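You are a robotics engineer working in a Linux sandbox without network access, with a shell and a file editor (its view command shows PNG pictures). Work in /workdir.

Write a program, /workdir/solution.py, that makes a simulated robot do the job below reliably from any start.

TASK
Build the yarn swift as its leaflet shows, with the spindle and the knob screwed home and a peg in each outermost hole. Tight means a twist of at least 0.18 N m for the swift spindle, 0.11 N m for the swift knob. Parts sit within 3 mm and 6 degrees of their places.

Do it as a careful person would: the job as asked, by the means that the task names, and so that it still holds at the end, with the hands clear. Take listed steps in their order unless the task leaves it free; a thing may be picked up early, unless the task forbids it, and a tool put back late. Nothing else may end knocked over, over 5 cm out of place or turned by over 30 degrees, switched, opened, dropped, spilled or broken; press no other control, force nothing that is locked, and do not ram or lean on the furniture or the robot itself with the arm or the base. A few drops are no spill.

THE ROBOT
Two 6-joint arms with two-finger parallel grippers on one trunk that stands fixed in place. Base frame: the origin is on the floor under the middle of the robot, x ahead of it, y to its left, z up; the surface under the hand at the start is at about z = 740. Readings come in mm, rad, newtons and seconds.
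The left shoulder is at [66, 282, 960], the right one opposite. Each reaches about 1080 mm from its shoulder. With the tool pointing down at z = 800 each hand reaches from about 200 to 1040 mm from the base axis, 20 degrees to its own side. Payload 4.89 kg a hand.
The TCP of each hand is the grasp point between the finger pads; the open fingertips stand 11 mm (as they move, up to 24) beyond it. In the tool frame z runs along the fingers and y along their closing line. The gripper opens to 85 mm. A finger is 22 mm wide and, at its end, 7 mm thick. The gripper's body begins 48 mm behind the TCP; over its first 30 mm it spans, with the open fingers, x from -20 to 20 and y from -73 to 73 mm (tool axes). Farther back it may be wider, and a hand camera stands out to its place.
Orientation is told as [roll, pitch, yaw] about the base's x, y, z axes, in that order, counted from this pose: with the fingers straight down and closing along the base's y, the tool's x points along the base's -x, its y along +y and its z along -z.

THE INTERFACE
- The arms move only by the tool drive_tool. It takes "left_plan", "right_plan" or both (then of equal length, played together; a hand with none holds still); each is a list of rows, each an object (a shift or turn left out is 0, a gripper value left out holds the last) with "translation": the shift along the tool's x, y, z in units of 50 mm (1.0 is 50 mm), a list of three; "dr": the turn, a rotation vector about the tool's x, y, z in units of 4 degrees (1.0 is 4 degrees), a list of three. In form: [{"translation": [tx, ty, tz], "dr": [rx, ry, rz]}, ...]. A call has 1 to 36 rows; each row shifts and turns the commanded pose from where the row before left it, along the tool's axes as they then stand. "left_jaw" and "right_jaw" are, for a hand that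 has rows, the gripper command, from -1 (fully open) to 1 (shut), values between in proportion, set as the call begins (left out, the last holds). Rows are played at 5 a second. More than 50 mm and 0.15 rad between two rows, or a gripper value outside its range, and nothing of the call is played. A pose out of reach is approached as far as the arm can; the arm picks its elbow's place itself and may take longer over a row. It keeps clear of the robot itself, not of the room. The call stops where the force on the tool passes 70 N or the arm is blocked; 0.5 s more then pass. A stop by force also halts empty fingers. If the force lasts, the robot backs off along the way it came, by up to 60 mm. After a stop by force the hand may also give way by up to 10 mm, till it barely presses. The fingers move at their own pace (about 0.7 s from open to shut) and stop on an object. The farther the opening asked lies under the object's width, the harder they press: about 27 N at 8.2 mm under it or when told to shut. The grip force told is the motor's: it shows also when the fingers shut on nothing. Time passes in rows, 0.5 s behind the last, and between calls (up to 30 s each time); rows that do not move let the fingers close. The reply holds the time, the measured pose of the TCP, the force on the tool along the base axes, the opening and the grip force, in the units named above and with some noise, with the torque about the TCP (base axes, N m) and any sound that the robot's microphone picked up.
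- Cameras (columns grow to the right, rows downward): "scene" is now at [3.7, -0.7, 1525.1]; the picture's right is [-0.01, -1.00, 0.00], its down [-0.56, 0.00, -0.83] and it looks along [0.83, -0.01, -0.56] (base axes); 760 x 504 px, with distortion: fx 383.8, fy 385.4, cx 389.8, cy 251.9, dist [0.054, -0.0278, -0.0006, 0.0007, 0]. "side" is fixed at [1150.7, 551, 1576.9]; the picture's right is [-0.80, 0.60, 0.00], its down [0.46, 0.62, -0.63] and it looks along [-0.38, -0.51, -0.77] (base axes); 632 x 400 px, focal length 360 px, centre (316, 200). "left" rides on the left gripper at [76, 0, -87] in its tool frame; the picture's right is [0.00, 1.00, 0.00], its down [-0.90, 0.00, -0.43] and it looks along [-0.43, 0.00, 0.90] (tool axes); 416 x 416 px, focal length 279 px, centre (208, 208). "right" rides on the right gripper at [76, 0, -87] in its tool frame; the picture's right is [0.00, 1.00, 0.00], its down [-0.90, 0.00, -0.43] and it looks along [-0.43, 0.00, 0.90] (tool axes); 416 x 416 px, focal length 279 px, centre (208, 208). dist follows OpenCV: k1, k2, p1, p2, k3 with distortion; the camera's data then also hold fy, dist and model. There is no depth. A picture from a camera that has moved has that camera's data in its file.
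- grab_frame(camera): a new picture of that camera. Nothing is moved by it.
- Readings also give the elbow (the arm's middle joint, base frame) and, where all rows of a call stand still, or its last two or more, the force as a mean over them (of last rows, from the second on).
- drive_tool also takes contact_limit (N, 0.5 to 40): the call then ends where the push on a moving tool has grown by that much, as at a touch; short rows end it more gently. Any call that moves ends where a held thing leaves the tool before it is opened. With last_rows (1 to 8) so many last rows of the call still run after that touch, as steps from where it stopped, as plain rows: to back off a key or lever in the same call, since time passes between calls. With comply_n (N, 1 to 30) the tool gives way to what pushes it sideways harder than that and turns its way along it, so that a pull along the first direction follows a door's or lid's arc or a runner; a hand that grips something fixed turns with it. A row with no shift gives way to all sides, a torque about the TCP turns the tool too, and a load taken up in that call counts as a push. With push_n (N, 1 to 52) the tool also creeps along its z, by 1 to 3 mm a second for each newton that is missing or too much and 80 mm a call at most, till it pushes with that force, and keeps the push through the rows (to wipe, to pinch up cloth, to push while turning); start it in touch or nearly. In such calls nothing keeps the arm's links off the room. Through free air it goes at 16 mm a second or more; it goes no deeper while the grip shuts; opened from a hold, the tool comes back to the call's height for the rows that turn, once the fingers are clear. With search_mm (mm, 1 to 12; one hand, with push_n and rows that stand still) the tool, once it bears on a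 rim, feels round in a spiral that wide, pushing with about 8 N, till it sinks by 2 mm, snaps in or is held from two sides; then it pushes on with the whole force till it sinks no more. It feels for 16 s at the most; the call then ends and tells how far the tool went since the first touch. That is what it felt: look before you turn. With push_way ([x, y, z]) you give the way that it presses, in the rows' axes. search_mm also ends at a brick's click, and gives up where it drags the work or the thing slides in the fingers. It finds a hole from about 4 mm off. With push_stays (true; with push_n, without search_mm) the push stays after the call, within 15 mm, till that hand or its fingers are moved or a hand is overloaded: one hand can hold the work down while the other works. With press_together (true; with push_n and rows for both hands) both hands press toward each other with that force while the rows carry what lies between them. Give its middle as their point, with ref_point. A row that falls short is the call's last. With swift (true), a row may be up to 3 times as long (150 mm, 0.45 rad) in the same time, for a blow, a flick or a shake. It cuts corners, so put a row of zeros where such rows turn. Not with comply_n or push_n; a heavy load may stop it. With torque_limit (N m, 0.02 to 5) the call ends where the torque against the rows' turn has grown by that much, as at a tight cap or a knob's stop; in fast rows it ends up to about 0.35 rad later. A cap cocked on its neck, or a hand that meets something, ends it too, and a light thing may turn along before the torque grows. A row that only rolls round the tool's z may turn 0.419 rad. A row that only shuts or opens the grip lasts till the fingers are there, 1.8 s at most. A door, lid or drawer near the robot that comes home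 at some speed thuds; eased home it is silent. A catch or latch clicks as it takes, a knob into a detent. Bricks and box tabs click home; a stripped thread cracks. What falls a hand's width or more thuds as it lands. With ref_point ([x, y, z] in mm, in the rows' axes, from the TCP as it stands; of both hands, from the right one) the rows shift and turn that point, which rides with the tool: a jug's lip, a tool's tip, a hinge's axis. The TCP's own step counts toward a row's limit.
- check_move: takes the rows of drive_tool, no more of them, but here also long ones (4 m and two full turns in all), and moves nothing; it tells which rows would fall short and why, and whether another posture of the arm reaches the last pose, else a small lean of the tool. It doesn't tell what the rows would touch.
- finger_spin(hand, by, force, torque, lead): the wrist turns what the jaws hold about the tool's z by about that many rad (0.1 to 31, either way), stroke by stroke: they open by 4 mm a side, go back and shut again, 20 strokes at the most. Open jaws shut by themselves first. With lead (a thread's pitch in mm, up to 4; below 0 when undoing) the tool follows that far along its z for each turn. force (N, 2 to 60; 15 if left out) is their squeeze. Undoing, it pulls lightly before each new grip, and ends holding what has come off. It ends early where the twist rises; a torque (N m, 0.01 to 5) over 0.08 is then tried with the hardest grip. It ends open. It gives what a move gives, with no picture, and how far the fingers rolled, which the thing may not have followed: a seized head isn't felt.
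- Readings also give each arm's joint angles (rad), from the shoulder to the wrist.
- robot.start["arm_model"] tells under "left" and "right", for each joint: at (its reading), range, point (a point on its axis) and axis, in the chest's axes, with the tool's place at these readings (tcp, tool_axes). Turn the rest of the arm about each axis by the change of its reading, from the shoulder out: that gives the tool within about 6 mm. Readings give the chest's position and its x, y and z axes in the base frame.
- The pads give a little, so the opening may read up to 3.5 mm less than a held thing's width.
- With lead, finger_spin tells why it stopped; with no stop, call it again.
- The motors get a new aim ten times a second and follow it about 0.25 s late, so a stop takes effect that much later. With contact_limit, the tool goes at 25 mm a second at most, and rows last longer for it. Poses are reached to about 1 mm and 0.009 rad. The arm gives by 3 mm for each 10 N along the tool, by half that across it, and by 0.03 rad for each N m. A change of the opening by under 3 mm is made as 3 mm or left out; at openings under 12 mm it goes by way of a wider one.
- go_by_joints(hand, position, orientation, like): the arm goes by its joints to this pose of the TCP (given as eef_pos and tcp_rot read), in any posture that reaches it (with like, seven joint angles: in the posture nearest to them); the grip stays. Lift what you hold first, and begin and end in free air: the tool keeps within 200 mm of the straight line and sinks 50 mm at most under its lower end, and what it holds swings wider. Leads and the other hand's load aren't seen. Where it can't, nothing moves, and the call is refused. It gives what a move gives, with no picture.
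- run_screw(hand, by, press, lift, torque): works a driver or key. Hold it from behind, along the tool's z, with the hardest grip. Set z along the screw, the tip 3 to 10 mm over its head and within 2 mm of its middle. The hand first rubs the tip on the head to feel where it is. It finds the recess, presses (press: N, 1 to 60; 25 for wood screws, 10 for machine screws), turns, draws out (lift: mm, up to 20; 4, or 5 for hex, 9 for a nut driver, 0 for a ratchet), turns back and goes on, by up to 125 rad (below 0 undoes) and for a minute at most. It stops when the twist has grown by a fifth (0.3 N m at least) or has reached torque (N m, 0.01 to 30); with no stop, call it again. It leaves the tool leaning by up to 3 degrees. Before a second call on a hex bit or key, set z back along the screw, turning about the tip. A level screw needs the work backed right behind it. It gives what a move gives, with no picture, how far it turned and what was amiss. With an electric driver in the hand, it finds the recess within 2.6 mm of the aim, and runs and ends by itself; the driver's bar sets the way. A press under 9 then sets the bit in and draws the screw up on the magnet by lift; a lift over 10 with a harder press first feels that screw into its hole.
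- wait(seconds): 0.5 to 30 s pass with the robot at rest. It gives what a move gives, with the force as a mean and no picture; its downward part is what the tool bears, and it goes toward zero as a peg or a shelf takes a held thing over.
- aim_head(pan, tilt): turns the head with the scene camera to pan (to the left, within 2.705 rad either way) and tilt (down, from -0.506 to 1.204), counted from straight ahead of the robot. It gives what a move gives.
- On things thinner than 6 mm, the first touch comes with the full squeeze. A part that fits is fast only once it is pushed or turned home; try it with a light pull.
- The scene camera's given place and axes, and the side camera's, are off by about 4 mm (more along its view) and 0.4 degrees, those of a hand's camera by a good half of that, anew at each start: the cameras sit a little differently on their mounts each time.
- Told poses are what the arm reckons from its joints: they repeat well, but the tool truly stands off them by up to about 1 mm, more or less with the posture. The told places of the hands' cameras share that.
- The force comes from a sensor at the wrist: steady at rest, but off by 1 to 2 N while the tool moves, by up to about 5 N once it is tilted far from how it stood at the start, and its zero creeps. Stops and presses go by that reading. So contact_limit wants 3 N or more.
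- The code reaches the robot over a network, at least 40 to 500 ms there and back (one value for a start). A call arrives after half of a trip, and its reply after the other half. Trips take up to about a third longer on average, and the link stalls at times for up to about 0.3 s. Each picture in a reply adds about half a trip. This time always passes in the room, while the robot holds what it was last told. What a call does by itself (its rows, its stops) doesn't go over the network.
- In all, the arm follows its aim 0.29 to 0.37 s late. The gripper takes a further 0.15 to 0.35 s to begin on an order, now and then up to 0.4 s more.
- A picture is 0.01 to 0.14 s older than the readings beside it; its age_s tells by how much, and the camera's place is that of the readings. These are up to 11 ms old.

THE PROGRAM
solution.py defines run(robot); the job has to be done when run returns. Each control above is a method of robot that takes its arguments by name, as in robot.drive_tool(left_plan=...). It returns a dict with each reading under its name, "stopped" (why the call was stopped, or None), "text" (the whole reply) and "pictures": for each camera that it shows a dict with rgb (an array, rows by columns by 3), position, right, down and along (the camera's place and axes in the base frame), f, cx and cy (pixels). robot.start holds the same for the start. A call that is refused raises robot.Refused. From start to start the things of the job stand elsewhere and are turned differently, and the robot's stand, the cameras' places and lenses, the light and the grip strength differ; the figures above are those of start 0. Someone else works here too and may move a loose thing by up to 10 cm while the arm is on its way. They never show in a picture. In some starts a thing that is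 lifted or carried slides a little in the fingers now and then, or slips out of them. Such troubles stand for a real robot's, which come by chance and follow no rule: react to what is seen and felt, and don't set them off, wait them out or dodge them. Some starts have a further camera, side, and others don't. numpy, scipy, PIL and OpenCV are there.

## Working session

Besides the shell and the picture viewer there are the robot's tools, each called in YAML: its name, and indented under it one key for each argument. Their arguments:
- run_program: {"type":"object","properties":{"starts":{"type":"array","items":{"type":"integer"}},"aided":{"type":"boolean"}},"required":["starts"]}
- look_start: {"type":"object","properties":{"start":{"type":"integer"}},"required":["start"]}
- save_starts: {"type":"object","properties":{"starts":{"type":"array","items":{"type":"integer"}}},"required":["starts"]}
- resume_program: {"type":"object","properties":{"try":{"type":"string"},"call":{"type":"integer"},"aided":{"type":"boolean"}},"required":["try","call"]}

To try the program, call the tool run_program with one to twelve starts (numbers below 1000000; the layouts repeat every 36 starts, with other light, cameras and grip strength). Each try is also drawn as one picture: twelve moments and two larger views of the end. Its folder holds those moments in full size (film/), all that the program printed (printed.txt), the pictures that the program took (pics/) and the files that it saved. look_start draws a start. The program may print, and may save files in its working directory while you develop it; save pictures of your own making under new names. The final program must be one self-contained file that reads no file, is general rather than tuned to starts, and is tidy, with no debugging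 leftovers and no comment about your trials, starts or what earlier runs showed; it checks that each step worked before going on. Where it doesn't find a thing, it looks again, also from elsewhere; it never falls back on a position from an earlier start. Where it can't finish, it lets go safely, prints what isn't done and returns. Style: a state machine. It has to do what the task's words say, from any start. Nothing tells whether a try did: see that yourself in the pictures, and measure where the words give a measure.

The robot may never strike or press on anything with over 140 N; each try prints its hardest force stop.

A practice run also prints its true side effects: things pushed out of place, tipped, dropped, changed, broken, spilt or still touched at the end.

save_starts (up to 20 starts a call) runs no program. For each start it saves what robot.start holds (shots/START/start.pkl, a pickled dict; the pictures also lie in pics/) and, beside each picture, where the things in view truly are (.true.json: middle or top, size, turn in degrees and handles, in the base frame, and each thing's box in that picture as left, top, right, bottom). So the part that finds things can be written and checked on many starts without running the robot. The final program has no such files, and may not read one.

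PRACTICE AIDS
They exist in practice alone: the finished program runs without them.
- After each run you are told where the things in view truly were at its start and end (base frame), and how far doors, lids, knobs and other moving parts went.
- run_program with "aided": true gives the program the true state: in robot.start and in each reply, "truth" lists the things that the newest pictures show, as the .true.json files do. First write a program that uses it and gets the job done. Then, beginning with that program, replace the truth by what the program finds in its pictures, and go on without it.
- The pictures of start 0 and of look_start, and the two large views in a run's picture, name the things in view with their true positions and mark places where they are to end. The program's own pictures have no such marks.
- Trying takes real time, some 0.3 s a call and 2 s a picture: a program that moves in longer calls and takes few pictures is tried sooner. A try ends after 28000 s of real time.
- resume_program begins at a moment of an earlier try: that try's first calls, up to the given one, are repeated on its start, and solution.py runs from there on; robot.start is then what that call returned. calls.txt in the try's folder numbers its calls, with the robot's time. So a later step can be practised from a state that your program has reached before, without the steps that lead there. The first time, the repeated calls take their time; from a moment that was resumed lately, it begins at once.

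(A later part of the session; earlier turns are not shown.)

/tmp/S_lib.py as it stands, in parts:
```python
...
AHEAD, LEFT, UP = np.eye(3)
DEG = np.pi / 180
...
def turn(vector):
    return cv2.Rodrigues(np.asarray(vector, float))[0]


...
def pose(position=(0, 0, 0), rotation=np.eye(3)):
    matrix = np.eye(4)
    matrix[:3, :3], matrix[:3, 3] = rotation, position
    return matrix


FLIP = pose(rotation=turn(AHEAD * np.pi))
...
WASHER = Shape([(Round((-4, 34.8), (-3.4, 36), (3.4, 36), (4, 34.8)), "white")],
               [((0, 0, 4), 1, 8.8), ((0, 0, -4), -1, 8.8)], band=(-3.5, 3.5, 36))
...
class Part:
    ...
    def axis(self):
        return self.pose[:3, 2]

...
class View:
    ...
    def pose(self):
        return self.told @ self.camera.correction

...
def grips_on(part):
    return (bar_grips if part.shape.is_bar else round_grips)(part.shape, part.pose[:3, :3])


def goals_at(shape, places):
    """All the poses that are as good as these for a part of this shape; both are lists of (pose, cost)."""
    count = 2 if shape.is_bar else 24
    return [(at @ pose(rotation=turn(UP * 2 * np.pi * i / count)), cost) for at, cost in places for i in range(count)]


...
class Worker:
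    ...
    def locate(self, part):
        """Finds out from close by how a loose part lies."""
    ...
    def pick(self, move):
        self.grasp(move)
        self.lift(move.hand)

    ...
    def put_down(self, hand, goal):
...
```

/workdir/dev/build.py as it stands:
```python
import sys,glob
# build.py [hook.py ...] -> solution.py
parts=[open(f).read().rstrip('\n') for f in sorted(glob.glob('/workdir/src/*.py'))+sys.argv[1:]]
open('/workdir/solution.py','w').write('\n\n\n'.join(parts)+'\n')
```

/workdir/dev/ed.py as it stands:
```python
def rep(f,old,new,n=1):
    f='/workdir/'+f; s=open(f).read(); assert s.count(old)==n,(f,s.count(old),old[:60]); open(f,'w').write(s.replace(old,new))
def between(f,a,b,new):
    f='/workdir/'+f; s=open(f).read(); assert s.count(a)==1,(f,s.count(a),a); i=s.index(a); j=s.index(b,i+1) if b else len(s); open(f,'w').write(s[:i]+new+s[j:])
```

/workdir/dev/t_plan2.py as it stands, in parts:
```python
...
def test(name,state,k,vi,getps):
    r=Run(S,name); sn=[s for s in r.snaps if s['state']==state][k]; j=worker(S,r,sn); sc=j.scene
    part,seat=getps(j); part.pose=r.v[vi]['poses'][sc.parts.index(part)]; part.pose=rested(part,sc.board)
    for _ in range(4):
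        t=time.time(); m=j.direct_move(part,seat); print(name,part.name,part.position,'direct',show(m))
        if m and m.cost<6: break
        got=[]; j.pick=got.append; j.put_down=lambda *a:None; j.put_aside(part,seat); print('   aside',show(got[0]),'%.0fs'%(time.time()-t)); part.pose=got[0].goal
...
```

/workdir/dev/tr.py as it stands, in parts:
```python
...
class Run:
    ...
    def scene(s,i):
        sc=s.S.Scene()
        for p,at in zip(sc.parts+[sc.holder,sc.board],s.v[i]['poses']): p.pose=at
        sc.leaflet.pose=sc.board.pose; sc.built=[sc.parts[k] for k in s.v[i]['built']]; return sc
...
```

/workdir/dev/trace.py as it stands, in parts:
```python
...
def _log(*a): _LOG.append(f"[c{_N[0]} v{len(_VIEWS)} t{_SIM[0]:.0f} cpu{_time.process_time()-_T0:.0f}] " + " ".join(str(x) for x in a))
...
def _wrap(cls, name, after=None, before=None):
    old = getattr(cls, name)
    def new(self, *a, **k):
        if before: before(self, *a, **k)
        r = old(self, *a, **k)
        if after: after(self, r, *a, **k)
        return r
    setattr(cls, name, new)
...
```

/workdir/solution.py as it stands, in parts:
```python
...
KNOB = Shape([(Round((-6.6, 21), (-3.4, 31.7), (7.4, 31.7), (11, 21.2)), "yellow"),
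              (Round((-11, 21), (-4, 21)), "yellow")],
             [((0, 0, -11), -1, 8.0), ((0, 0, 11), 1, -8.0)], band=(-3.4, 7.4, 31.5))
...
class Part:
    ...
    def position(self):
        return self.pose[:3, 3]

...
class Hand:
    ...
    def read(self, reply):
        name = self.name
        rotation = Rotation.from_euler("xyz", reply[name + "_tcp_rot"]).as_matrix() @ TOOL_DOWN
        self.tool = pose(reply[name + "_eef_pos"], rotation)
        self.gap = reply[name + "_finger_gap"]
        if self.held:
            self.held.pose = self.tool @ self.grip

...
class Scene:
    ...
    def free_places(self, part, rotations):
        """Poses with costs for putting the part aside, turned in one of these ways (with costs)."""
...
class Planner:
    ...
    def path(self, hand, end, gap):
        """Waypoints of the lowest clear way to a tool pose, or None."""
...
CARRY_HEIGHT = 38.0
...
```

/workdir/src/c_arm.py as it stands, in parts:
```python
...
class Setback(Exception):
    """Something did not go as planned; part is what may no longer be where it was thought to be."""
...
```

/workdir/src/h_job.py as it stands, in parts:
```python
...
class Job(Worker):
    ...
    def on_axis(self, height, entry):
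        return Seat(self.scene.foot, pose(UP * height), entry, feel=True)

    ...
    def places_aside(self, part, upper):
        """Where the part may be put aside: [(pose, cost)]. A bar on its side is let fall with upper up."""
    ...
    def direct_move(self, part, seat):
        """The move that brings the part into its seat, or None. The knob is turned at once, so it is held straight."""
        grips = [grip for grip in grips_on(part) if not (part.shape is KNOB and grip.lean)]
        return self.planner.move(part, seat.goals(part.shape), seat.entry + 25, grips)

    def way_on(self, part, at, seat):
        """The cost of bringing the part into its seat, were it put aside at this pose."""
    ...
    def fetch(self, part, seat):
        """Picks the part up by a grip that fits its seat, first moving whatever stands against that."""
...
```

```bash
cd /workdir && cat src/h_job.py; cat dev/trace.py
```

```text
# --------------------------------------------------------------------------
# The job, as a state machine
# --------------------------------------------------------------------------

class State(Enum):
    """The value of each state says what is still to do in it."""
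    SURVEY = "find the parts"
    CLEAR_SITE = "clear a place on the board"
    FOOT = "lay down the swift foot"
    CROSS_FOOT = "lay the cross foot into it"
    SPINDLE = "stand the spindle in the feet"
    TIGHTEN_SPINDLE = "screw the spindle home"
    LOWER_WASHER = "put on the lower washer"
    LOWER_ARM = "put on the lower arm"
    UPPER_ARM = "put on the upper arm"
    UPPER_WASHER = "put on the upper washer"
    KNOB = "start the knob on the spindle"
    TIGHTEN_KNOB = "screw the knob home"
    PEGS = "stand a peg in each outermost hole"
    INSPECT = "check the swift"
    DONE = "nothing"


MAX_SETBACKS = 7  # in one state
# Heights over the swift foot's middle: as the part stands on its thread, and screwed home.
SPINDLE_HEIGHTS, KNOB_HEIGHTS = (44.5, 38.5), (90.0, 83.0)
SPINDLE_TORQUE, KNOB_TORQUE = 0.27, 0.17


class Job(Worker):
    def __init__(self, robot):
        super().__init__(robot)
        self.seats = {}  # of the built parts
        self.state_of = {}  # in which each of them was put in
        self.calibrated, self.cocked = [], False
        self.state, self.setbacks = State.SURVEY, Counter()

    def run(self):
        while self.state is not State.DONE:
            try:
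                self.state = getattr(self, "do_" + self.state.name.lower())()
            except (Setback, self.robot.Refused) as setback:
                if not self.recover(setback):
                    return self.give_up()
        print("The yarn swift is built.")

    # The states. Each returns the next one, or raises a Setback.

    def do_survey(self):
        scene = self.scene
        for hand in self.hands:
            self.park(hand)
        self.robot.aim_head(pan=0.1 * (-1) ** self.setbacks[self.state] * self.setbacks[self.state], tilt=0.75)
        picture = self.robot.grab_frame(camera="scene")["pictures"]["scene"]
        if find_board(scene.board, View(picture, Camera(), scene.board)) < 0.3:
            raise Setback("the board is not to be seen")
        scene.leaflet.pose, views = scene.board.pose, []
        for hand in self.hands:
            own = self.overview(hand)
            if hand not in self.calibrated:
                self.calibrate(hand, own)
                self.calibrated.append(hand)
            views += own
        fit([scene.board], views, (), RESTING)
        scene.leaflet.pose = scene.board.pose
        views = self.survey(views)
        tell_feet_apart(scene.foot, scene.cross_foot, views, self.others(scene.foot, scene.cross_foot))
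        find_holder(scene.holder, scene.pegs, views, self.others(), scene.board)
        return State.CLEAR_SITE

    def do_clear_site(self):
        self.scene.choose_site()
        for part in self.scene.in_the_way():
            self.locate(part)
            self.put_aside(part)
        return State.FOOT

    def do_foot(self):
        scene, foot = self.scene, self.scene.foot
        if scene.in_the_way():
            return State.CLEAR_SITE
        seat = Seat(None, scene.site)
        move = self.fetch(foot, seat)
        self.put_down(move.hand, move.goal)
        self.locate(foot)
        if foot.axis[2] < 0.999 or norm(foot.position - scene.site[:3, 3]) > 15:
            raise Setback("the swift foot does not lie flat in its place")
        self.record(foot, seat)
        return State.CROSS_FOOT

    def do_cross_foot(self):
        self.install(self.scene.cross_foot, Seat(self.scene.foot, CROSSWISE, entry=18, drop=3))
        return State.SPINDLE

    def do_spindle(self):
        self.install(self.scene.spindle, self.on_axis(SPINDLE_HEIGHTS[0], entry=9))
        return State.TIGHTEN_SPINDLE

    def do_tighten_spindle(self):
        self.tighten(self.scene.spindle, SPINDLE_HEIGHTS, depth=24, lead=1.0, torque=SPINDLE_TORQUE)
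        return State.LOWER_WASHER

    def do_lower_washer(self):
        self.install(self.nearest(self.scene.washers), self.on_axis(43, entry=44))
        return State.LOWER_ARM

    def do_lower_arm(self):
        arm = max(self.loose_of(self.scene.arms), key=lambda part: part.axis[2])
        self.install(arm, self.on_axis(55, entry=36))
        return State.UPPER_ARM

    def do_upper_arm(self):
        self.align_arms()
        lower = next(arm for arm in self.scene.arms if arm in self.scene.built)
        self.install(self.nearest(self.scene.arms), Seat(lower, CROSSWISE, entry=28, drop=3, feel=True))
        return State.UPPER_WASHER

    def do_upper_washer(self):
        self.install(self.nearest(self.scene.washers), self.on_axis(67, entry=20))
        return State.KNOB

    def do_knob(self):
        self.align_arms()
        self.install(self.scene.knob, self.on_axis(KNOB_HEIGHTS[0], entry=4))
        return State.TIGHTEN_KNOB

    def do_tighten_knob(self):
        self.tighten(self.scene.knob, KNOB_HEIGHTS, depth=6, lead=1.25, torque=KNOB_TORQUE)
        return State.PEGS

    def do_pegs(self):
        self.align_arms()
        self.install(*self.next_peg())
        if self.loose_of(self.scene.pegs):
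            self.setbacks[State.PEGS] = 0
            return State.PEGS
        return State.INSPECT

    def do_inspect(self):
        self.refit_swift(self.look_at(self.scene.built[4], 3))
        self.align_arms()
        views = [view for hand in self.hands for view in self.overview(hand)]
        self.refit_swift(views)
        state = self.check_built(views)
        for hand in self.hands:
            self.park(hand)
        return state or State.DONE

    # What the states have in common

    def on_axis(self, height, entry):
        return Seat(self.scene.foot, pose(UP * height), entry, feel=True)

    def loose_of(self, parts):
        return [part for part in parts if part not in self.scene.built]

    def nearest(self, parts):
        return min(self.loose_of(parts), key=lambda part: norm(part.position - self.scene.foot.position))

    def record(self, part, seat):
        self.scene.built.append(part)
        self.seats[part], self.state_of[part] = seat, self.state

    def next_peg(self):
        """The next peg and its hole. Opposite holes follow each other, to keep the arms level."""
        holes = [Seat(arm, pose((end * PEG_RADIUS, 0, 43.5 * up), (np.eye(4) if up > 0 else FLIP)[:3, :3]), entry=14)
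                 for arm in self.scene.arms for up in [np.sign(arm.axis[2])] for end in (1, -1)]
        pegs = self.loose_of(self.scene.pegs)
        taken = [peg.position for peg in self.scene.pegs if peg not in pegs]
        holes = [hole for hole in holes if all(norm(hole.pose[:3, 3] - place) > 30 for place in taken)]
        holes.sort(key=lambda hole: sum(other.carrier is hole.carrier for other in holes))

        def effort(peg, hole):
            return min(sum(max(norm(place[:2] - [60, 420 * side]) - 800, 0) ** 2
                           for place in (peg.position, hole.pose[:3, 3])) for side in (1, -1))

        return min(itertools.permutations(pegs), key=lambda order: sum(map(effort, order, holes)))[0], holes[0]

    def places_aside(self, part, upper):
        """Where the part may be put aside: [(pose, cost)]. A bar on its side is let fall with upper up."""
        shape, flat = part.shape, (np.eye(4) if upper[2] > 0 else FLIP)[:3, :3]
        if shape.is_bar:
            rolls = (0,) if abs(part.axis[2]) > abs(part.pose[2, 1]) else (48, -48)
            ways = [turn(UP * yaw * DEG) @ turn(AHEAD * roll * DEG) @ flat for yaw in range(0, 180, 30) for roll in rolls]
        else:
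            lying = [turn(UP * yaw * DEG) @ turn(LEFT * np.pi / 2) for yaw in range(0, 360, 45)]
            ways = {WASHER: [np.eye(3)], KNOB: [np.eye(3)] + lying}.get(shape, lying)
        return [(at, cost + 3 * (shape is KNOB and way[2, 2] < 0.5))
                for way in ways for at, cost in self.scene.free_places(part, way)]

    def direct_move(self, part, seat):
        """The move that brings the part into its seat, or None. The knob is turned at once, so it is held straight."""
        grips = [grip for grip in grips_on(part) if not (part.shape is KNOB and grip.lean)]
        return self.planner.move(part, seat.goals(part.shape), seat.entry + 25, grips)

    def way_on(self, part, at, seat):
        """The cost of bringing the part into its seat, were it put aside at this pose."""
        here, part.pose = part.pose, at
        if part.shape is KNOB and at[2, 2] < 0.5:
            goals = goals_at(KNOB, self.scene.free_places(part, np.eye(3)))
            move = self.planner.move(part, goals, CARRY_HEIGHT, grips_on(part))
        else:
            move = self.direct_move(part, seat)
        part.pose = here
        return move.cost if move else 12.0

    def put_aside(self, part, seat=None, depth=0):
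        """Puts a part down at a free spot; with a seat, so that the way on to it is easy."""
        hindrance, room = self.planner.hindrance(part)
        if room > -1 or depth:
            on_side = part.shape.is_bar and abs(part.axis[2]) < abs(part.pose[2, 1])
            places = self.places_aside(part, seat.pose[:3, 2] if seat and on_side else part.axis)
            if seat and not on_side:
                places = [(at, cost + self.way_on(part, at, seat)) for at, cost in places]
            move = self.planner.move(part, goals_at(part.shape, places), CARRY_HEIGHT, grips_on(part))
            if move:
                self.pick(move)
                return self.put_down(move.hand, move.goal)
        if room > 35 or depth > 1:
            raise Setback(f"the fingers cannot get at the {part.name}")
        self.locate(hindrance)
        return self.put_aside(hindrance, None, depth + 1)

    def fetch(self, part, seat):
        """Picks the part up by a grip that fits its seat, first moving whatever stands against that."""
        for attempt in range(5):
            self.locate(part)
            free = self.planner.hindrance(part)[1] > -1
            move = self.direct_move(part, seat) if free else None
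            if move and move.cost < 6 + 4 * attempt:
                self.pick(move)
                return move
            moves = None
            if free and part.shape.is_bar and part.axis @ seat.pose[:3, 2] < -0.7:
                moves = self.planner.handover(part, goals_at(part.shape, self.places_aside(part, seat.pose[:3, 2])))
            if moves:
                self.turn_over(*moves)
            else:
                self.put_aside(part, seat)
        raise Setback(f"no grip was found for the {part.name}")

    def install(self, part, seat):
        """Brings a part into its seat, unless it is there already, and sees that it sits."""
        if norm(part.position - seat.pose[:3, 3]) > 8 or not self.is_seated(part, seat):
            move = self.fetch(part, seat)
            self.set_in(move.hand, seat, move.goal)
            if part.shape is KNOB:
                move.hand.spin(2 * np.pi, 1.25, KNOB_TORQUE)
                self.withdraw(move.hand, APPROACH)
            else:
                self.release(move.hand)
            if not self.is_seated(part, seat):
                raise Setback(f"the {part.name} does not sit right", part)
        self.record(part, seat)

    def is_seated(self, part, seat):
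        before, part.pose = part.pose, seat.pose
        views = self.look_at(part)
        self.refit_swift(views)
        height = self.height_in_seat(part, seat, views)
        seated = height is not None and -(9 if part.shape in (KNOB, SPINDLE) else 4) < height < (2 if part.shape.is_bar else 3.5)
        part.pose = moved(seat.pose, UP * height * (part.shape in (KNOB, SPINDLE))) if seated else before
        return seated

    def tighten(self, part, heights, **thread):
        """Screws a part down till the twist is reached, and sees that it has gone all the way."""
        undo, self.cocked = self.cocked, False
        tight = self.screw(part, undo=undo, **thread)
        seat = self.on_axis(heights[1], entry=heights[0] - heights[1])
        views = self.look_at(part, 3)
        self.refit_swift(views)
        height = self.height_in_seat(part, seat, views)
        if height is None:
            raise Setback(f"the {part.name} does not stand straight")
        if height > 3 or not tight:
            part.pose, self.cocked = moved(seat.pose, UP * height), tight
            raise Setback(f"the {part.name} is not screwed home")
        part.pose, self.seats[part] = seat.pose, seat

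    def align_arms(self):
        """Turns the arms back over the feet where they have swung away."""
        scene = self.scene
        arms = [part for part in scene.built if part.shape is ARM]
        for _ in range(6):
            error = wrap(bearing(scene.foot.pose[:3, 0]) - bearing(arms[0].pose[:3, 0]), np.pi)
            if abs(error) < 2 * DEG:
                return
            change = turned(np.eye(4), turn(UP * np.clip(error, -0.5, 0.5)), arms[0].position)
            hand, tool = self.planner.turning(arms, change)
            self.travel(hand, backed(tool, APPROACH), 46.0)
            if hand.drive(tool, step=4, contact_limit=6):
                self.withdraw(hand, APPROACH)
                raise Setback("the fingers met something on their way to the arm")
            hand.set_gap(24.0)
            hand.drive(*(turned(tool, turn(turn_vector(change[:3, :3]) * share), arms[0].position)
                         for share in (0.25, 0.5, 0.75, 1)), step=4)
            hand.set_gap(44.0)
            self.withdraw(hand, APPROACH)
            for part in scene.built:
                if part.shape in (ARM, PEG):
                    part.pose = change @ part.pose
            self.refit_swift(self.look_at(arms[0]))
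        raise Setback("the arms do not stay over the feet")

    def check_built(self, views):
        """Takes the parts that have left their seats off the list; returns the state that puts them back."""
        scene = self.scene
        for part in scene.built[:0:-1]:
            covered = part.shape is not PEG and part is not scene.built[-1]
            if covered or self.refit(Part(part.name, part.shape, part.pose), views, part) > GOOD_FIT:
                continue
            if not self.is_seated(part, self.seats[part]):
                scene.built.remove(part)
                part.pose = None
                self.survey()
                return self.check_built(views) or self.state_of[part]
        return None

    # When things go wrong

    def make_safe(self):
        """Frees the feet, puts down whatever is held, and parks the hands."""
        self.free_feet()
        for hand in self.hands:
            if hand.held:
                self.lift(hand)
                part = hand.held
                goals = goals_at(part.shape, self.places_aside(part, part.axis))
                grip = Grip(hand.grip, hand.gap, 0, 0)
                cost, goal = self.planner.delivery(hand, part, grip, goals, CARRY_HEIGHT, 0) if goals else (np.inf, None)
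                if np.isfinite(cost):
                    self.put_down(hand, goal)
                else:
                    self.lower(hand, TABLE_TOP, 4.0)
                    self.release(hand)
            elif not self.is_parked(hand) and hand.tool[2, 3] < 930:
                self.withdraw(hand, 30)
        for hand in self.hands:
            self.park(hand)

    def recover(self, setback):
        """Gets the hands clear and looks at everything afresh; tells whether to go on."""
        while True:
            print(f"Setback while trying to {self.state.value}: {setback}")
            self.setbacks[self.state] += 1
            if self.setbacks[self.state] > MAX_SETBACKS:
                return False
            try:
                if getattr(setback, "part", None) in self.scene.loose():
                    setback.part.pose = None
                self.make_safe()
                if self.state is not State.SURVEY:
                    self.state = self.check_built(self.survey()) or self.state
                return True
            except (Setback, self.robot.Refused) as further:
                setback = further

    def give_up(self):
        try:
            self.make_safe()
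        except (Setback, self.robot.Refused) as setback:
            print(f"The hands could not be parked: {setback}")
        states = list(State)
        print("Not done: " + "; ".join(state.value for state in states[states.index(self.state):-1]) + ".")


def run(robot):
    Job(robot).run()
# ---- development hook: logs to trace.txt, saves views
import time as _time, pickle as _pickle, traceback as _tb
np.set_printoptions(precision=1, suppress=True, linewidth=170)
_LOG = []; _VIEWS = []; _TRUTH = {}; _T0 = _time.process_time(); _J = [None]; _N = [0]; _SIM = [0]
def _log(*a): _LOG.append(f"[c{_N[0]} v{len(_VIEWS)} t{_SIM[0]:.0f} cpu{_time.process_time()-_T0:.0f}] " + " ".join(str(x) for x in a))
def _p(at): return 'None' if at is None else f"{at[:3,3]} tilt{angle_between(at[:3,2],UP)/DEG:.1f} yaw{bearing(at[:3,0])/DEG:.1f}"
class _Spy:
    def __init__(s, r): s.r = r; s.start = r.start; s.Refused = r.Refused
    def __getattr__(s, n):
        def f(**k):
            if _SIM[0] > LIMIT: raise TimeoutError('dev limit')
            _N[0] += 1; rep = getattr(s.r, n)(**k); _SIM[0] = rep.get('time', _SIM[0])
            if n == 'finger_spin': _log('   spin', k, '->', rep['stopped'], rep.get('fingers rolled'), 'z', rep[k['hand']+'_eef_pos'][2])
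            elif rep.get('stopped') and 'as was asked' not in rep['stopped']: _log('   STOP', rep['stopped'])
            if rep.get('heard'): _log('   HEARD', rep['heard'])
            if n == 'grab_frame': s.pic = rep['pictures'][k['camera']]; s.truth = rep.get('truth')
            return rep
        return f
def _true(part):
    T = _J[0].robot.truth
    if not T or part.pose is None: return ''
    c = [t for t in T if t['name'].split()[-1] == part.name.split()[-1]]
    if not c: return ''
    t = min(c, key=lambda t: norm(np.array(t['centre']) - part.position))
    return f" | truth-est {np.array(t['centre']) - part.position} tilt{t['tilt']} yaw{t['yaw']}"
def _wrap(cls, name, after=None, before=None):
    old = getattr(cls, name)
    def new(self, *a, **k):
        if before: before(self, *a, **k)
        r = old(self, *a, **k)
        if after: after(self, r, *a, **k)
        return r
    setattr(cls, name, new)
def _pic(s, v, h):
    _VIEWS.append(dict(pic={k: x for k, x in s.robot.pic.items() if k != 'rgb'}, green=(h.camera.green, h.camera.brightness), cam=h.name, corr=h.camera.correction, tool=h.tool, gap=h.gap, state=s.state.name, truth=s.robot.truth,
        held=s.scene.parts.index(h.held) if h.held else None, poses=[p.pose for p in s.scene.parts + [s.scene.holder, s.scene.board]], built=[s.scene.parts.index(p) for p in s.scene.built]))
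_wrap(Worker, 'picture', _pic)
_wrap(Worker, 'calibrate', lambda s, r, h, v: _log('calibrated', h.name, h.camera.correction[:3, 3], turn_vector(h.camera.correction[:3, :3]) / DEG))
_wrap(Worker, 'survey', lambda s, r, *a: _log('survey', '; '.join(f"{p.name} {p.position.round()} t{angle_between(p.axis,UP)/DEG:.0f}" for p in s.scene.loose())))
_wrap(Worker, 'locate', lambda s, r, p: _log(' located', p.name, _p(p.pose), _true(p)))
_wrap(Worker, 'pick', lambda s, r, m: _log(' picked gap', m.hand.gap), lambda s, m: _log(' pick', m.part.name, m.hand.name, f'lean{m.grip.lean/DEG:.0f} cost{m.cost:.1f} open{m.opening:.0f} grip', m.grip.at[:3, 3], 'goal', _p(m.goal)))
_wrap(Worker, 'refit_swift', lambda s, r, v: _log(f'  swift {r:.2f}', _p(s.scene.foot.pose), _true(s.scene.foot), *[f'armyaw{bearing(p.pose[:3,0])/DEG:.1f}' for p in s.scene.built[4:5]]))
def _g0(s, h, v): s._g = h.grip
_wrap(Worker, 'refit_grip', lambda s, r, h, v: _log('  grip change', h.grip[:3, 3] - s._g[:3, 3], turn_vector(h.grip[:3, :3] @ s._g[:3, :3].T) / DEG, 'score %.2f' % fit([Part('', h.held.shape, h.held.pose)], [v], (), FIXED, (2,)), _true(h.held)), _g0)
_wrap(Worker, 'aim_at', lambda s, r, h, at: _log('  aimed err', h.held.position - at[:3, 3], 'at', at[:3, 3]))
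_wrap(Worker, 'lower', lambda s, r, h, z, st: _log(f'  lower to {z:.1f}: touched {r} z {h.held.position[2]:.1f}'))
_wrap(Worker, 'height_in_seat', lambda s, r, p, seat, *a: _log(' height_in_seat', p.name, r if r is None else round(r, 1), _true(p)))
_wrap(Worker, 'press_feet', lambda s, r, h, t: _log(' pressing', h.name, _p(h.tool), 'off', h.tool[:3, 3] - t[:3, 3]))
_wrap(Job, 'put_aside', None, lambda s, p, *a: _log(' put aside', p.name))
_wrap(Planner, 'turning', lambda s, r, a, c: _log(' align by %.1f' % (turn_vector(c[:3, :3])[2] / DEG)))
_wrap(Scene, 'choose_site', lambda s, r: _log('site', _p(s.site), [p.name for p in s.in_the_way()]))
_wrap(Job, 'recover', None, lambda s, e: _log('SETBACK', e))
for _s in State:
    if _s is not State.DONE: _wrap(Job, 'do_' + _s.name.lower(), None, lambda s: (_log('==', s.state.name), _snap(s)))
_SNAPS = []
def _snap(j):
    sc = j.scene; al = sc.parts + [sc.holder, sc.board, sc.leaflet]
    _SNAPS.append(dict(call=_N[0], state=j.state.name, poses=[p.pose for p in al], built=[al.index(p) for p in sc.built], site=sc.site,
        seats={al.index(p): (al.index(s.carrier) if s.carrier else None, s.offset, s.entry, s.drop, j.state_of[p].name) for p, s in j.seats.items()},
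        cams=[(h.camera.correction, h.camera.green, h.camera.brightness) for h in j.hands], tools=[(h.tool, h.aim, h.gap) for h in j.hands]))
RESUME = None; LIMIT = 1650
def run(robot):
    if RESUME:
        sn = _pickle.loads(RESUME)
        for h, (t, a, g) in zip(('left', 'right'), sn['tools']):
            robot.start.setdefault(h + '_eef_pos', t[:3, 3]); robot.start.setdefault(h + '_finger_gap', g)
            robot.start.setdefault(h + '_tcp_rot', Rotation.from_matrix(t[:3, :3] @ TOOL_DOWN).as_euler('xyz'))
    j = _J[0] = Job(_Spy(robot)); j.robot.truth = None
    if RESUME:
        sc = j.scene; al = sc.parts + [sc.holder, sc.board, sc.leaflet]; _N[0] = sn['call']
        for p, at in zip(al, sn['poses']): p.pose = at
        sc.built = [al[i] for i in sn['built']]; sc.site = sn['site']; j.state = State[sn['state']]
        for i, (c, o, e, d, st) in sn['seats'].items(): j.seats[al[i]] = Seat(None if c is None else al[c], o, e, d); j.state_of[al[i]] = State[st]
        for h, c, t in zip(j.hands, sn['cams'], sn['tools']): h.camera.correction, h.camera.green, h.camera.brightness = c; h.track(t[1])
    try: j.run()
    except Exception: _log(_tb.format_exc()); print('CRASH', _tb.format_exc()[-200:])
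    finally:
        _log('end rss', __import__('resource').getrusage(0).ru_maxrss // 1024); open('trace.txt', 'w').write('\n'.join(_LOG) + '\n'); _pickle.dump(dict(views=_VIEWS, snaps=_SNAPS), open('trace.pkl', 'wb'))
```

```bash
cd /workdir && cat dev/ed.py dev/stat.py dev/s.sh dev/t.sh dev/t_plan2.py dev/tr.py dev/resume.py; nproc; free -g | head -2; ls tries 2>/dev/null | tail -5; ls
```

```text
def rep(f,old,new,n=1):
    f='/workdir/'+f; s=open(f).read(); assert s.count(old)==n,(f,s.count(old),old[:60]); open(f,'w').write(s.replace(old,new))
def between(f,a,b,new):
    f='/workdir/'+f; s=open(f).read(); assert s.count(a)==1,(f,s.count(a),a); i=s.index(a); j=s.index(b,i+1) if b else len(s); open(f,'w').write(s[:i]+new+s[j:])
import sys,glob,re
# tries per pick, per state
for f in sorted(glob.glob('/workdir/runs/%s*/trace.txt'%sys.argv[1]),key=lambda f:int(f.split('start')[1].split('/')[0])):
    out=[];cur=None;t=0
    for l in open(f):
        m=re.match(r'\[c(\d+) v(\d+) t(\d+)',l)
        if not m: continue
        t=m[3]
        if '== ' in l:
            s=l.split('== ')[1].strip()
            if s!=cur: out.append(' '+''.join(w[:2] for w in s.split('_'))+':'); cur=s
        elif 'put aside' in l: out.append('a')
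        elif ' pick ' in l: out.append('lr'['right' in l].upper())
        elif 'aimed' in l:
            if out[-1].isdigit(): out[-1]=str(int(out[-1])+1)
            else: out.append('1')
        elif 'SETBACK' in l: out.append('!')
        elif 'align by' in l: out.append('~')
    print(f.split('/')[-2][9:],'t'+t,''.join(out))
#!/bin/bash
# s.sh RUN FROM TO : trace between call numbers, compact
awk -v a=$2 -v b=$3 '{c=substr($1,3)+0; if(c>=a&&c<=b) print}' /workdir/runs/$1/trace.txt | grep -v "aimed\|lower to" | sed 's/ cpu[0-9]*//; s/  */ /g; s/\[ /[/g; s/truth-est/T/' | cut -c1-${4:-150}
#!/bin/bash
# t.sh RUN FROM_PATTERN [lines]
grep -m1 -A${3:-30} -- "$2" /workdir/runs/$1/trace.txt | sed 's/ cpu[0-9]*//; s/  */ /g; s/\[ /[/g' | cut -c1-${4:-170}
import sys,time; sys.path.insert(0,'/workdir/dev')
from data import *; from tr import *
S=lib(); np.set_printoptions(precision=1,suppress=True,linewidth=170)
globals().update({k:v for k,v in S.__dict__.items() if not k.startswith('__')})
def show(m): return m and f'{m.hand.name} lean{m.grip.lean/DEG:.0f} c{m.cost:.1f} grip{m.grip.at[:3,3]} goal{m.goal[:3,3]} ax{m.goal[:3,2]}'
def test(name,state,k,vi,getps):
    r=Run(S,name); sn=[s for s in r.snaps if s['state']==state][k]; j=worker(S,r,sn); sc=j.scene
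    part,seat=getps(j); part.pose=r.v[vi]['poses'][sc.parts.index(part)]; part.pose=rested(part,sc.board)
    for _ in range(4):
        t=time.time(); m=j.direct_move(part,seat); print(name,part.name,part.position,'direct',show(m))
        if m and m.cost<6: break
        got=[]; j.pick=got.append; j.put_down=lambda *a:None; j.put_aside(part,seat); print('   aside',show(got[0]),'%.0fs'%(time.time()-t)); part.pose=got[0].goal
test('020_start3','SPINDLE',0,34,lambda j:(j.scene.spindle,j.on_axis(44.5,9)))
test('020_start19','PEGS',4,121,lambda j:j.next_peg())
test('020_start1','KNOB',0,97,lambda j:(j.scene.knob,j.on_axis(90,4)))
test('020_start27','UPPER_WASHER',0,93,lambda j:(j.nearest(j.scene.washers),j.on_axis(67,20)))
for name in ('020_start0','020_start13','020_start27','020_start19','019_start4'):
  r=Run(S,name)
  for st in ('TIGHTEN_KNOB','UPPER_ARM'):
    sn=[s for s in r.snaps if s['state']==st][0]; j=worker(S,r,sn); sc=j.scene
    if st=='UPPER_ARM':
        a=j.loose_of(sc.arms)[0]; t=time.time(); ms=j.planner.handover(a,goals_at(ARM,j.places_aside(a,UP))); print(' flip',ms and [show(m) for m in ms],'%.0fs'%(time.time()-t)); continue
    for h in j.hands:
        tool=with_roll(h.side,np.append(sc.foot.position[:2],sc.knob.position[2]+18),-UP,0.); o=j.planner.other(h); c,p=j.planner.hold(o,tool)
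        print(name,o.name,'c%.1f'%c,p[:3,2],'forearm z %.0f'%Posture(o.side,p).spheres()[0][13,2])
import pickle,glob,json,sys,numpy as np,cv2
sys.path.insert(0,'/workdir/dev'); import data
class H:
    pass
class Run:
    def __init__(s,S,name):
        s.S=S; s.dir=glob.glob('/workdir/runs/'+name)[0]; d=pickle.load(open(s.dir+'/trace.pkl','rb')); s.v=d['views']; s.snaps=d['snaps']
        s.files=[f for f in sorted(glob.glob(s.dir+'/pics/*.png'),key=lambda f:int(f.split('/')[-1].split('_')[0])) if not f.split('/')[-1].startswith('000') and 'scene' not in f]
        s.files=s.files[len(s.files)-len(s.v):]
        s.cams={c:S.Camera() for c in('left','right')}
    def scene(s,i):
        sc=s.S.Scene()
        for p,at in zip(sc.parts+[sc.holder,sc.board],s.v[i]['poses']): p.pose=at
        sc.leaflet.pose=sc.board.pose; sc.built=[sc.parts[k] for k in s.v[i]['built']]; return sc
    def view(s,i,sc=None):
        v=s.v[i]; sc=sc or s.scene(i); f=s.files[i]; pic=json.load(open(f[:-3]+'json')); pic['rgb']=cv2.imread(f)[...,::-1]
        if 'pic' in v: pic.update({k:x for k,x in v['pic'].items() if k!='rgb'})
        cam=s.cams[v['cam']]; cam.correction=v['corr']
        if 'green' in v: cam.green,cam.brightness=v['green']
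        h=H(); h.tool,h.gap=v['tool'],v['gap']; h.held=sc.parts[v['held']] if v['held'] is not None else None
        return s.S.View(pic,cam,sc.board,h)
def wire(S,view,parts,sc=4,about=None,size=110,color=(0,255,255)):
    im=cv2.resize(view.rgb.clip(0,255).astype(np.uint8),None,fx=sc,fy=sc,interpolation=cv2.INTER_CUBIC)
    for p in parts:
        for e in S.outline(view,p):
            for a in view.project(e.points)[0] if len(e.points) else []:
                cv2.circle(im,tuple(int(round(((c+.5)*sc-.5)*8)) for c in a),8,color,-1,cv2.LINE_AA,3)
    if about is not None:
        c=((view.project(np.array(about,float))[0]+.5)*sc).astype(int); h=size*sc//2
        im=np.pad(im,((h,h),(h,h),(0,0))); c=np.clip(c,0,416*sc); im=im[c[1]:c[1]+2*h,c[0]:c[0]+2*h]
    return im
def worker(S,run,snap):
    """a Job object in the state of a snapshot, without a robot"""
    class R: pass
    r=R(); r.start={}
    for h,(t,a,g) in zip(('left','right'),snap['tools']):
        r.start[h+'_eef_pos']=t[:3,3]; r.start[h+'_finger_gap']=g; r.start[h+'_tcp_rot']=S.Rotation.from_matrix(t[:3,:3]@S.TOOL_DOWN).as_euler('xyz')
    j=S.Job(r); sc=j.scene; al=sc.parts+[sc.holder,sc.board,sc.leaflet]
    for p,at in zip(al,snap['poses']): p.pose=at
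    sc.built=[al[i] for i in snap['built']]; sc.site=snap['site']; j.state=S.State[snap['state']]
    for i,(c,o,e,d,st) in snap['seats'].items(): j.seats[al[i]]=S.Seat(None if c is None else al[c],o,e,d)
    return j
import sys,pickle,os
# resume.py RUN STATE [n] -> solution.py that continues from that state; prints the call number
sn=[s for s in pickle.load(open(sys.argv[1]+'/trace.pkl','rb'))['snaps'] if s['state']==sys.argv[2]][int(sys.argv[3]) if len(sys.argv)>3 else 0]
open('/tmp/res_hook.py','w').write('RESUME = %r\n'%pickle.dumps(sn))
os.system('python /workdir/dev/build.py /workdir/dev/trace.py /tmp/res_hook.py '+' '.join(sys.argv[4:])); print('call',sn['call'])
2
               total        used        free      shared  buff/cache   available
Mem:               3           0           3           0           0           3
dev
pics
runs
shots
solution.py
src
start0
view
```

```bash
cd /workdir && python - <<'E'
import sys; sys.path.insert(0,'dev')
from ed import *
rep('src/h_job.py','''        here, part.pose = part.pose, at
        if part.shape is KNOB and at[2, 2] < 0.5:
            goals = goals_at(KNOB, self.scene.free_places(part, np.eye(3)))
            move = self.planner.move(part, goals, CARRY_HEIGHT, grips_on(part))
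        else:
            move = self.direct_move(part, seat)
        part.pose = here
        return move.cost if move else 12.0
''','''        here, part.pose = part.pose, at
        lying_knob = part.shape is KNOB and at[2, 2] < 0.5
        if lying_knob:
            goals = goals_at(KNOB, self.scene.free_places(part, np.eye(3)))
            move = self.planner.move(part, goals, CARRY_HEIGHT, grips_on(part))
        else:
            move = self.direct_move(part, seat)
        part.pose = here
        return (move.cost if move else 12.0) + 10 * lying_knob
''')
rep('src/h_job.py','''        return [(at, cost + 3 * (shape is KNOB and way[2, 2] < 0.5))
''','''        return [(at, cost + 4 * (shape is KNOB and way[2, 2] < 0.5))
''')
rep('dev/trace.py',"""            elif rep.get('stopped') and""","""            elif 'search_mm' in k: _log('   FEEL', rep['stopped'], [l for l in rep['text'].split('\\n') if 'first touch' in l], 'z %.1f' % [h for h in _J[0].hands if h.name + '_plan' in k][0].tool[2, 3], [rep[h + '_eef_pos'] for h in ('left', 'right') if h + '_plan' in k])
            elif rep.get('stopped') and""")
rep('dev/trace.py',"""_wrap(Job, 'put_aside',""","""_wrap(Worker, 'turn_over', None, lambda s, g, t: _log(' turn over', g.hand.name, g.grip.at[:3, 3], t.hand.name, t.grip.at[:3, 3]))
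_wrap(Worker, 'come_down', lambda s, r, h, seat, z: _log(f'  came down {r} {h.held.position[2] - z:.1f}'))
_wrap(Job, 'put_aside',""")
rep('dev/trace.py',"(al.index(s.carrier) if s.carrier else None, s.offset, s.entry, s.drop, j.state_of[p].name)","(al.index(s.carrier) if s.carrier else None, s.offset, s.entry, s.drop, j.state_of[p].name)")
E
cat > /tmp/t3.py <<'E'
exec(open('/workdir/dev/t_plan2.py').read().split("test('020_start3'")[0])
test('020_start1','KNOB',0,97,lambda j:(j.scene.knob,j.on_axis(90,4)))
E
time python /tmp/t3.py; python dev/build.py dev/trace.py; python -m pyflakes solution.py 2>/dev/null | head
```

```text
020_start1 knob [591.4 -74.3 755.7] direct None
   aside left lean90 c19.4 grip[-2.4  0.  18. ] goal[664.3 175.4 764.7] ax[-0.7  0.7  0. ] 46s
020_start1 knob [664.3 175.4 764.7] direct None
   aside left lean90 c18.4 grip[-2.4  0.  15. ] goal[664.3 175.4 764.7] ax[-0.7  0.7  0. ] 45s
020_start1 knob [664.3 175.4 764.7] direct None
   aside left lean90 c18.4 grip[-2.4  0.  15. ] goal[664.3 175.4 764.7] ax[-0.7  0.7  0. ] 43s
020_start1 knob [664.3 175.4 764.7] direct None
   aside left lean90 c18.4 grip[-2.4  0.  15. ] goal[664.3 175.4 764.7] ax[-0.7  0.7  0. ] 43s
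real	2m58.036s
user	2m54.258s
sys	0m3.189s
```

```bash
cd /workdir && python - <<'E'
import sys; sys.path.insert(0,'dev')
from ed import *
between('src/h_job.py','    def places_aside(self','    def direct_move(','''    def places_aside(self, part, upper):
        """Where the part may be put aside, with its axis as near to upper as it can rest: [(pose, cost)].

        A bar that lies on its side is put on its edge, so that it tips over the right way.
        """
        shape, flat = part.shape, (np.eye(4) if upper[2] > 0 else FLIP)[:3, :3]
        if shape.is_bar:
            rolls = (0,) if abs(part.axis[2]) > abs(part.pose[2, 1]) else (48, -48)
            ways = [turn(UP * yaw * DEG) @ turn(AHEAD * roll * DEG) @ flat
                    for yaw in range(0, 180, 30) for roll in rolls]
        elif shape is WASHER or shape is KNOB and upper[2] > 0.7:
            ways = [np.eye(3)]
        else:
            ways = [turn(UP * yaw * DEG) @ turn(LEFT * np.pi / 2) for yaw in range(0, 360, 45)]
        return [place for way in ways for place in self.scene.free_places(part, way)]

''')
between('src/h_job.py','    def way_on(self','    def fetch(','''    def way_on(self, part, at, seat):
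        """The cost of the next move towards the seat, were the part put aside at this pose."""
        here, part.pose = part.pose, at
        if part.shape is KNOB and at[2, 2] < 0.5:
            move = self.planner.move(part, goals_at(KNOB, self.places_aside(part, UP)), CARRY_HEIGHT, grips_on(part))
        else:
            move = self.direct_move(part, seat)
        part.pose = here
        return move.cost if move else 12.0

    def move_aside(self, part, seat):
        """The move that puts the part down at a free spot, or None; with a seat, so that the way on is easy."""
        on_side = part.shape.is_bar and abs(part.axis[2]) < abs(part.pose[2, 1])
        for upper in (UP, AHEAD) if part.shape is KNOB else [seat.pose[:3, 2] if seat and on_side else part.axis]:
            places = self.places_aside(part, upper)
            if seat and not on_side:
                places = [(at, cost + self.way_on(part, at, seat)) for at, cost in places]
            move = self.planner.move(part, goals_at(part.shape, places), CARRY_HEIGHT, grips_on(part))
            if move:
                return move
        return None

    def put_aside(self, part, seat=None, depth=0):
        """Puts the part aside, or else the loose part that keeps the fingers from it."""
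        hindrance, room = self.planner.hindrance(part)
        move = self.move_aside(part, seat) if room > -1 or depth else None
        if move:
            self.pick(move)
            self.put_down(move.hand, move.goal)
        elif room > 35 or depth > 1:
            raise Setback(f"the fingers cannot get at the {part.name}")
        else:
            self.locate(hindrance)
            self.put_aside(hindrance, None, depth + 1)

''')
E
time python /tmp/t3.py; python dev/build.py dev/trace.py
```

```text
020_start1 knob [591.4 -74.3 755.7] direct None
   aside left lean45 c4.2 grip[-1.7  0.  23.2] goal[664.3 175.4 760. ] ax[0. 0. 1.] 11s
020_start1 knob [664.3 175.4 760. ] direct left lean0 c0.2 grip[ 0.   0.  20.4] goal[739.4  59.1 848.6] ax[-0. -0.  1.]
real	0m12.695s
user	0m12.611s
sys	0m0.245s
```

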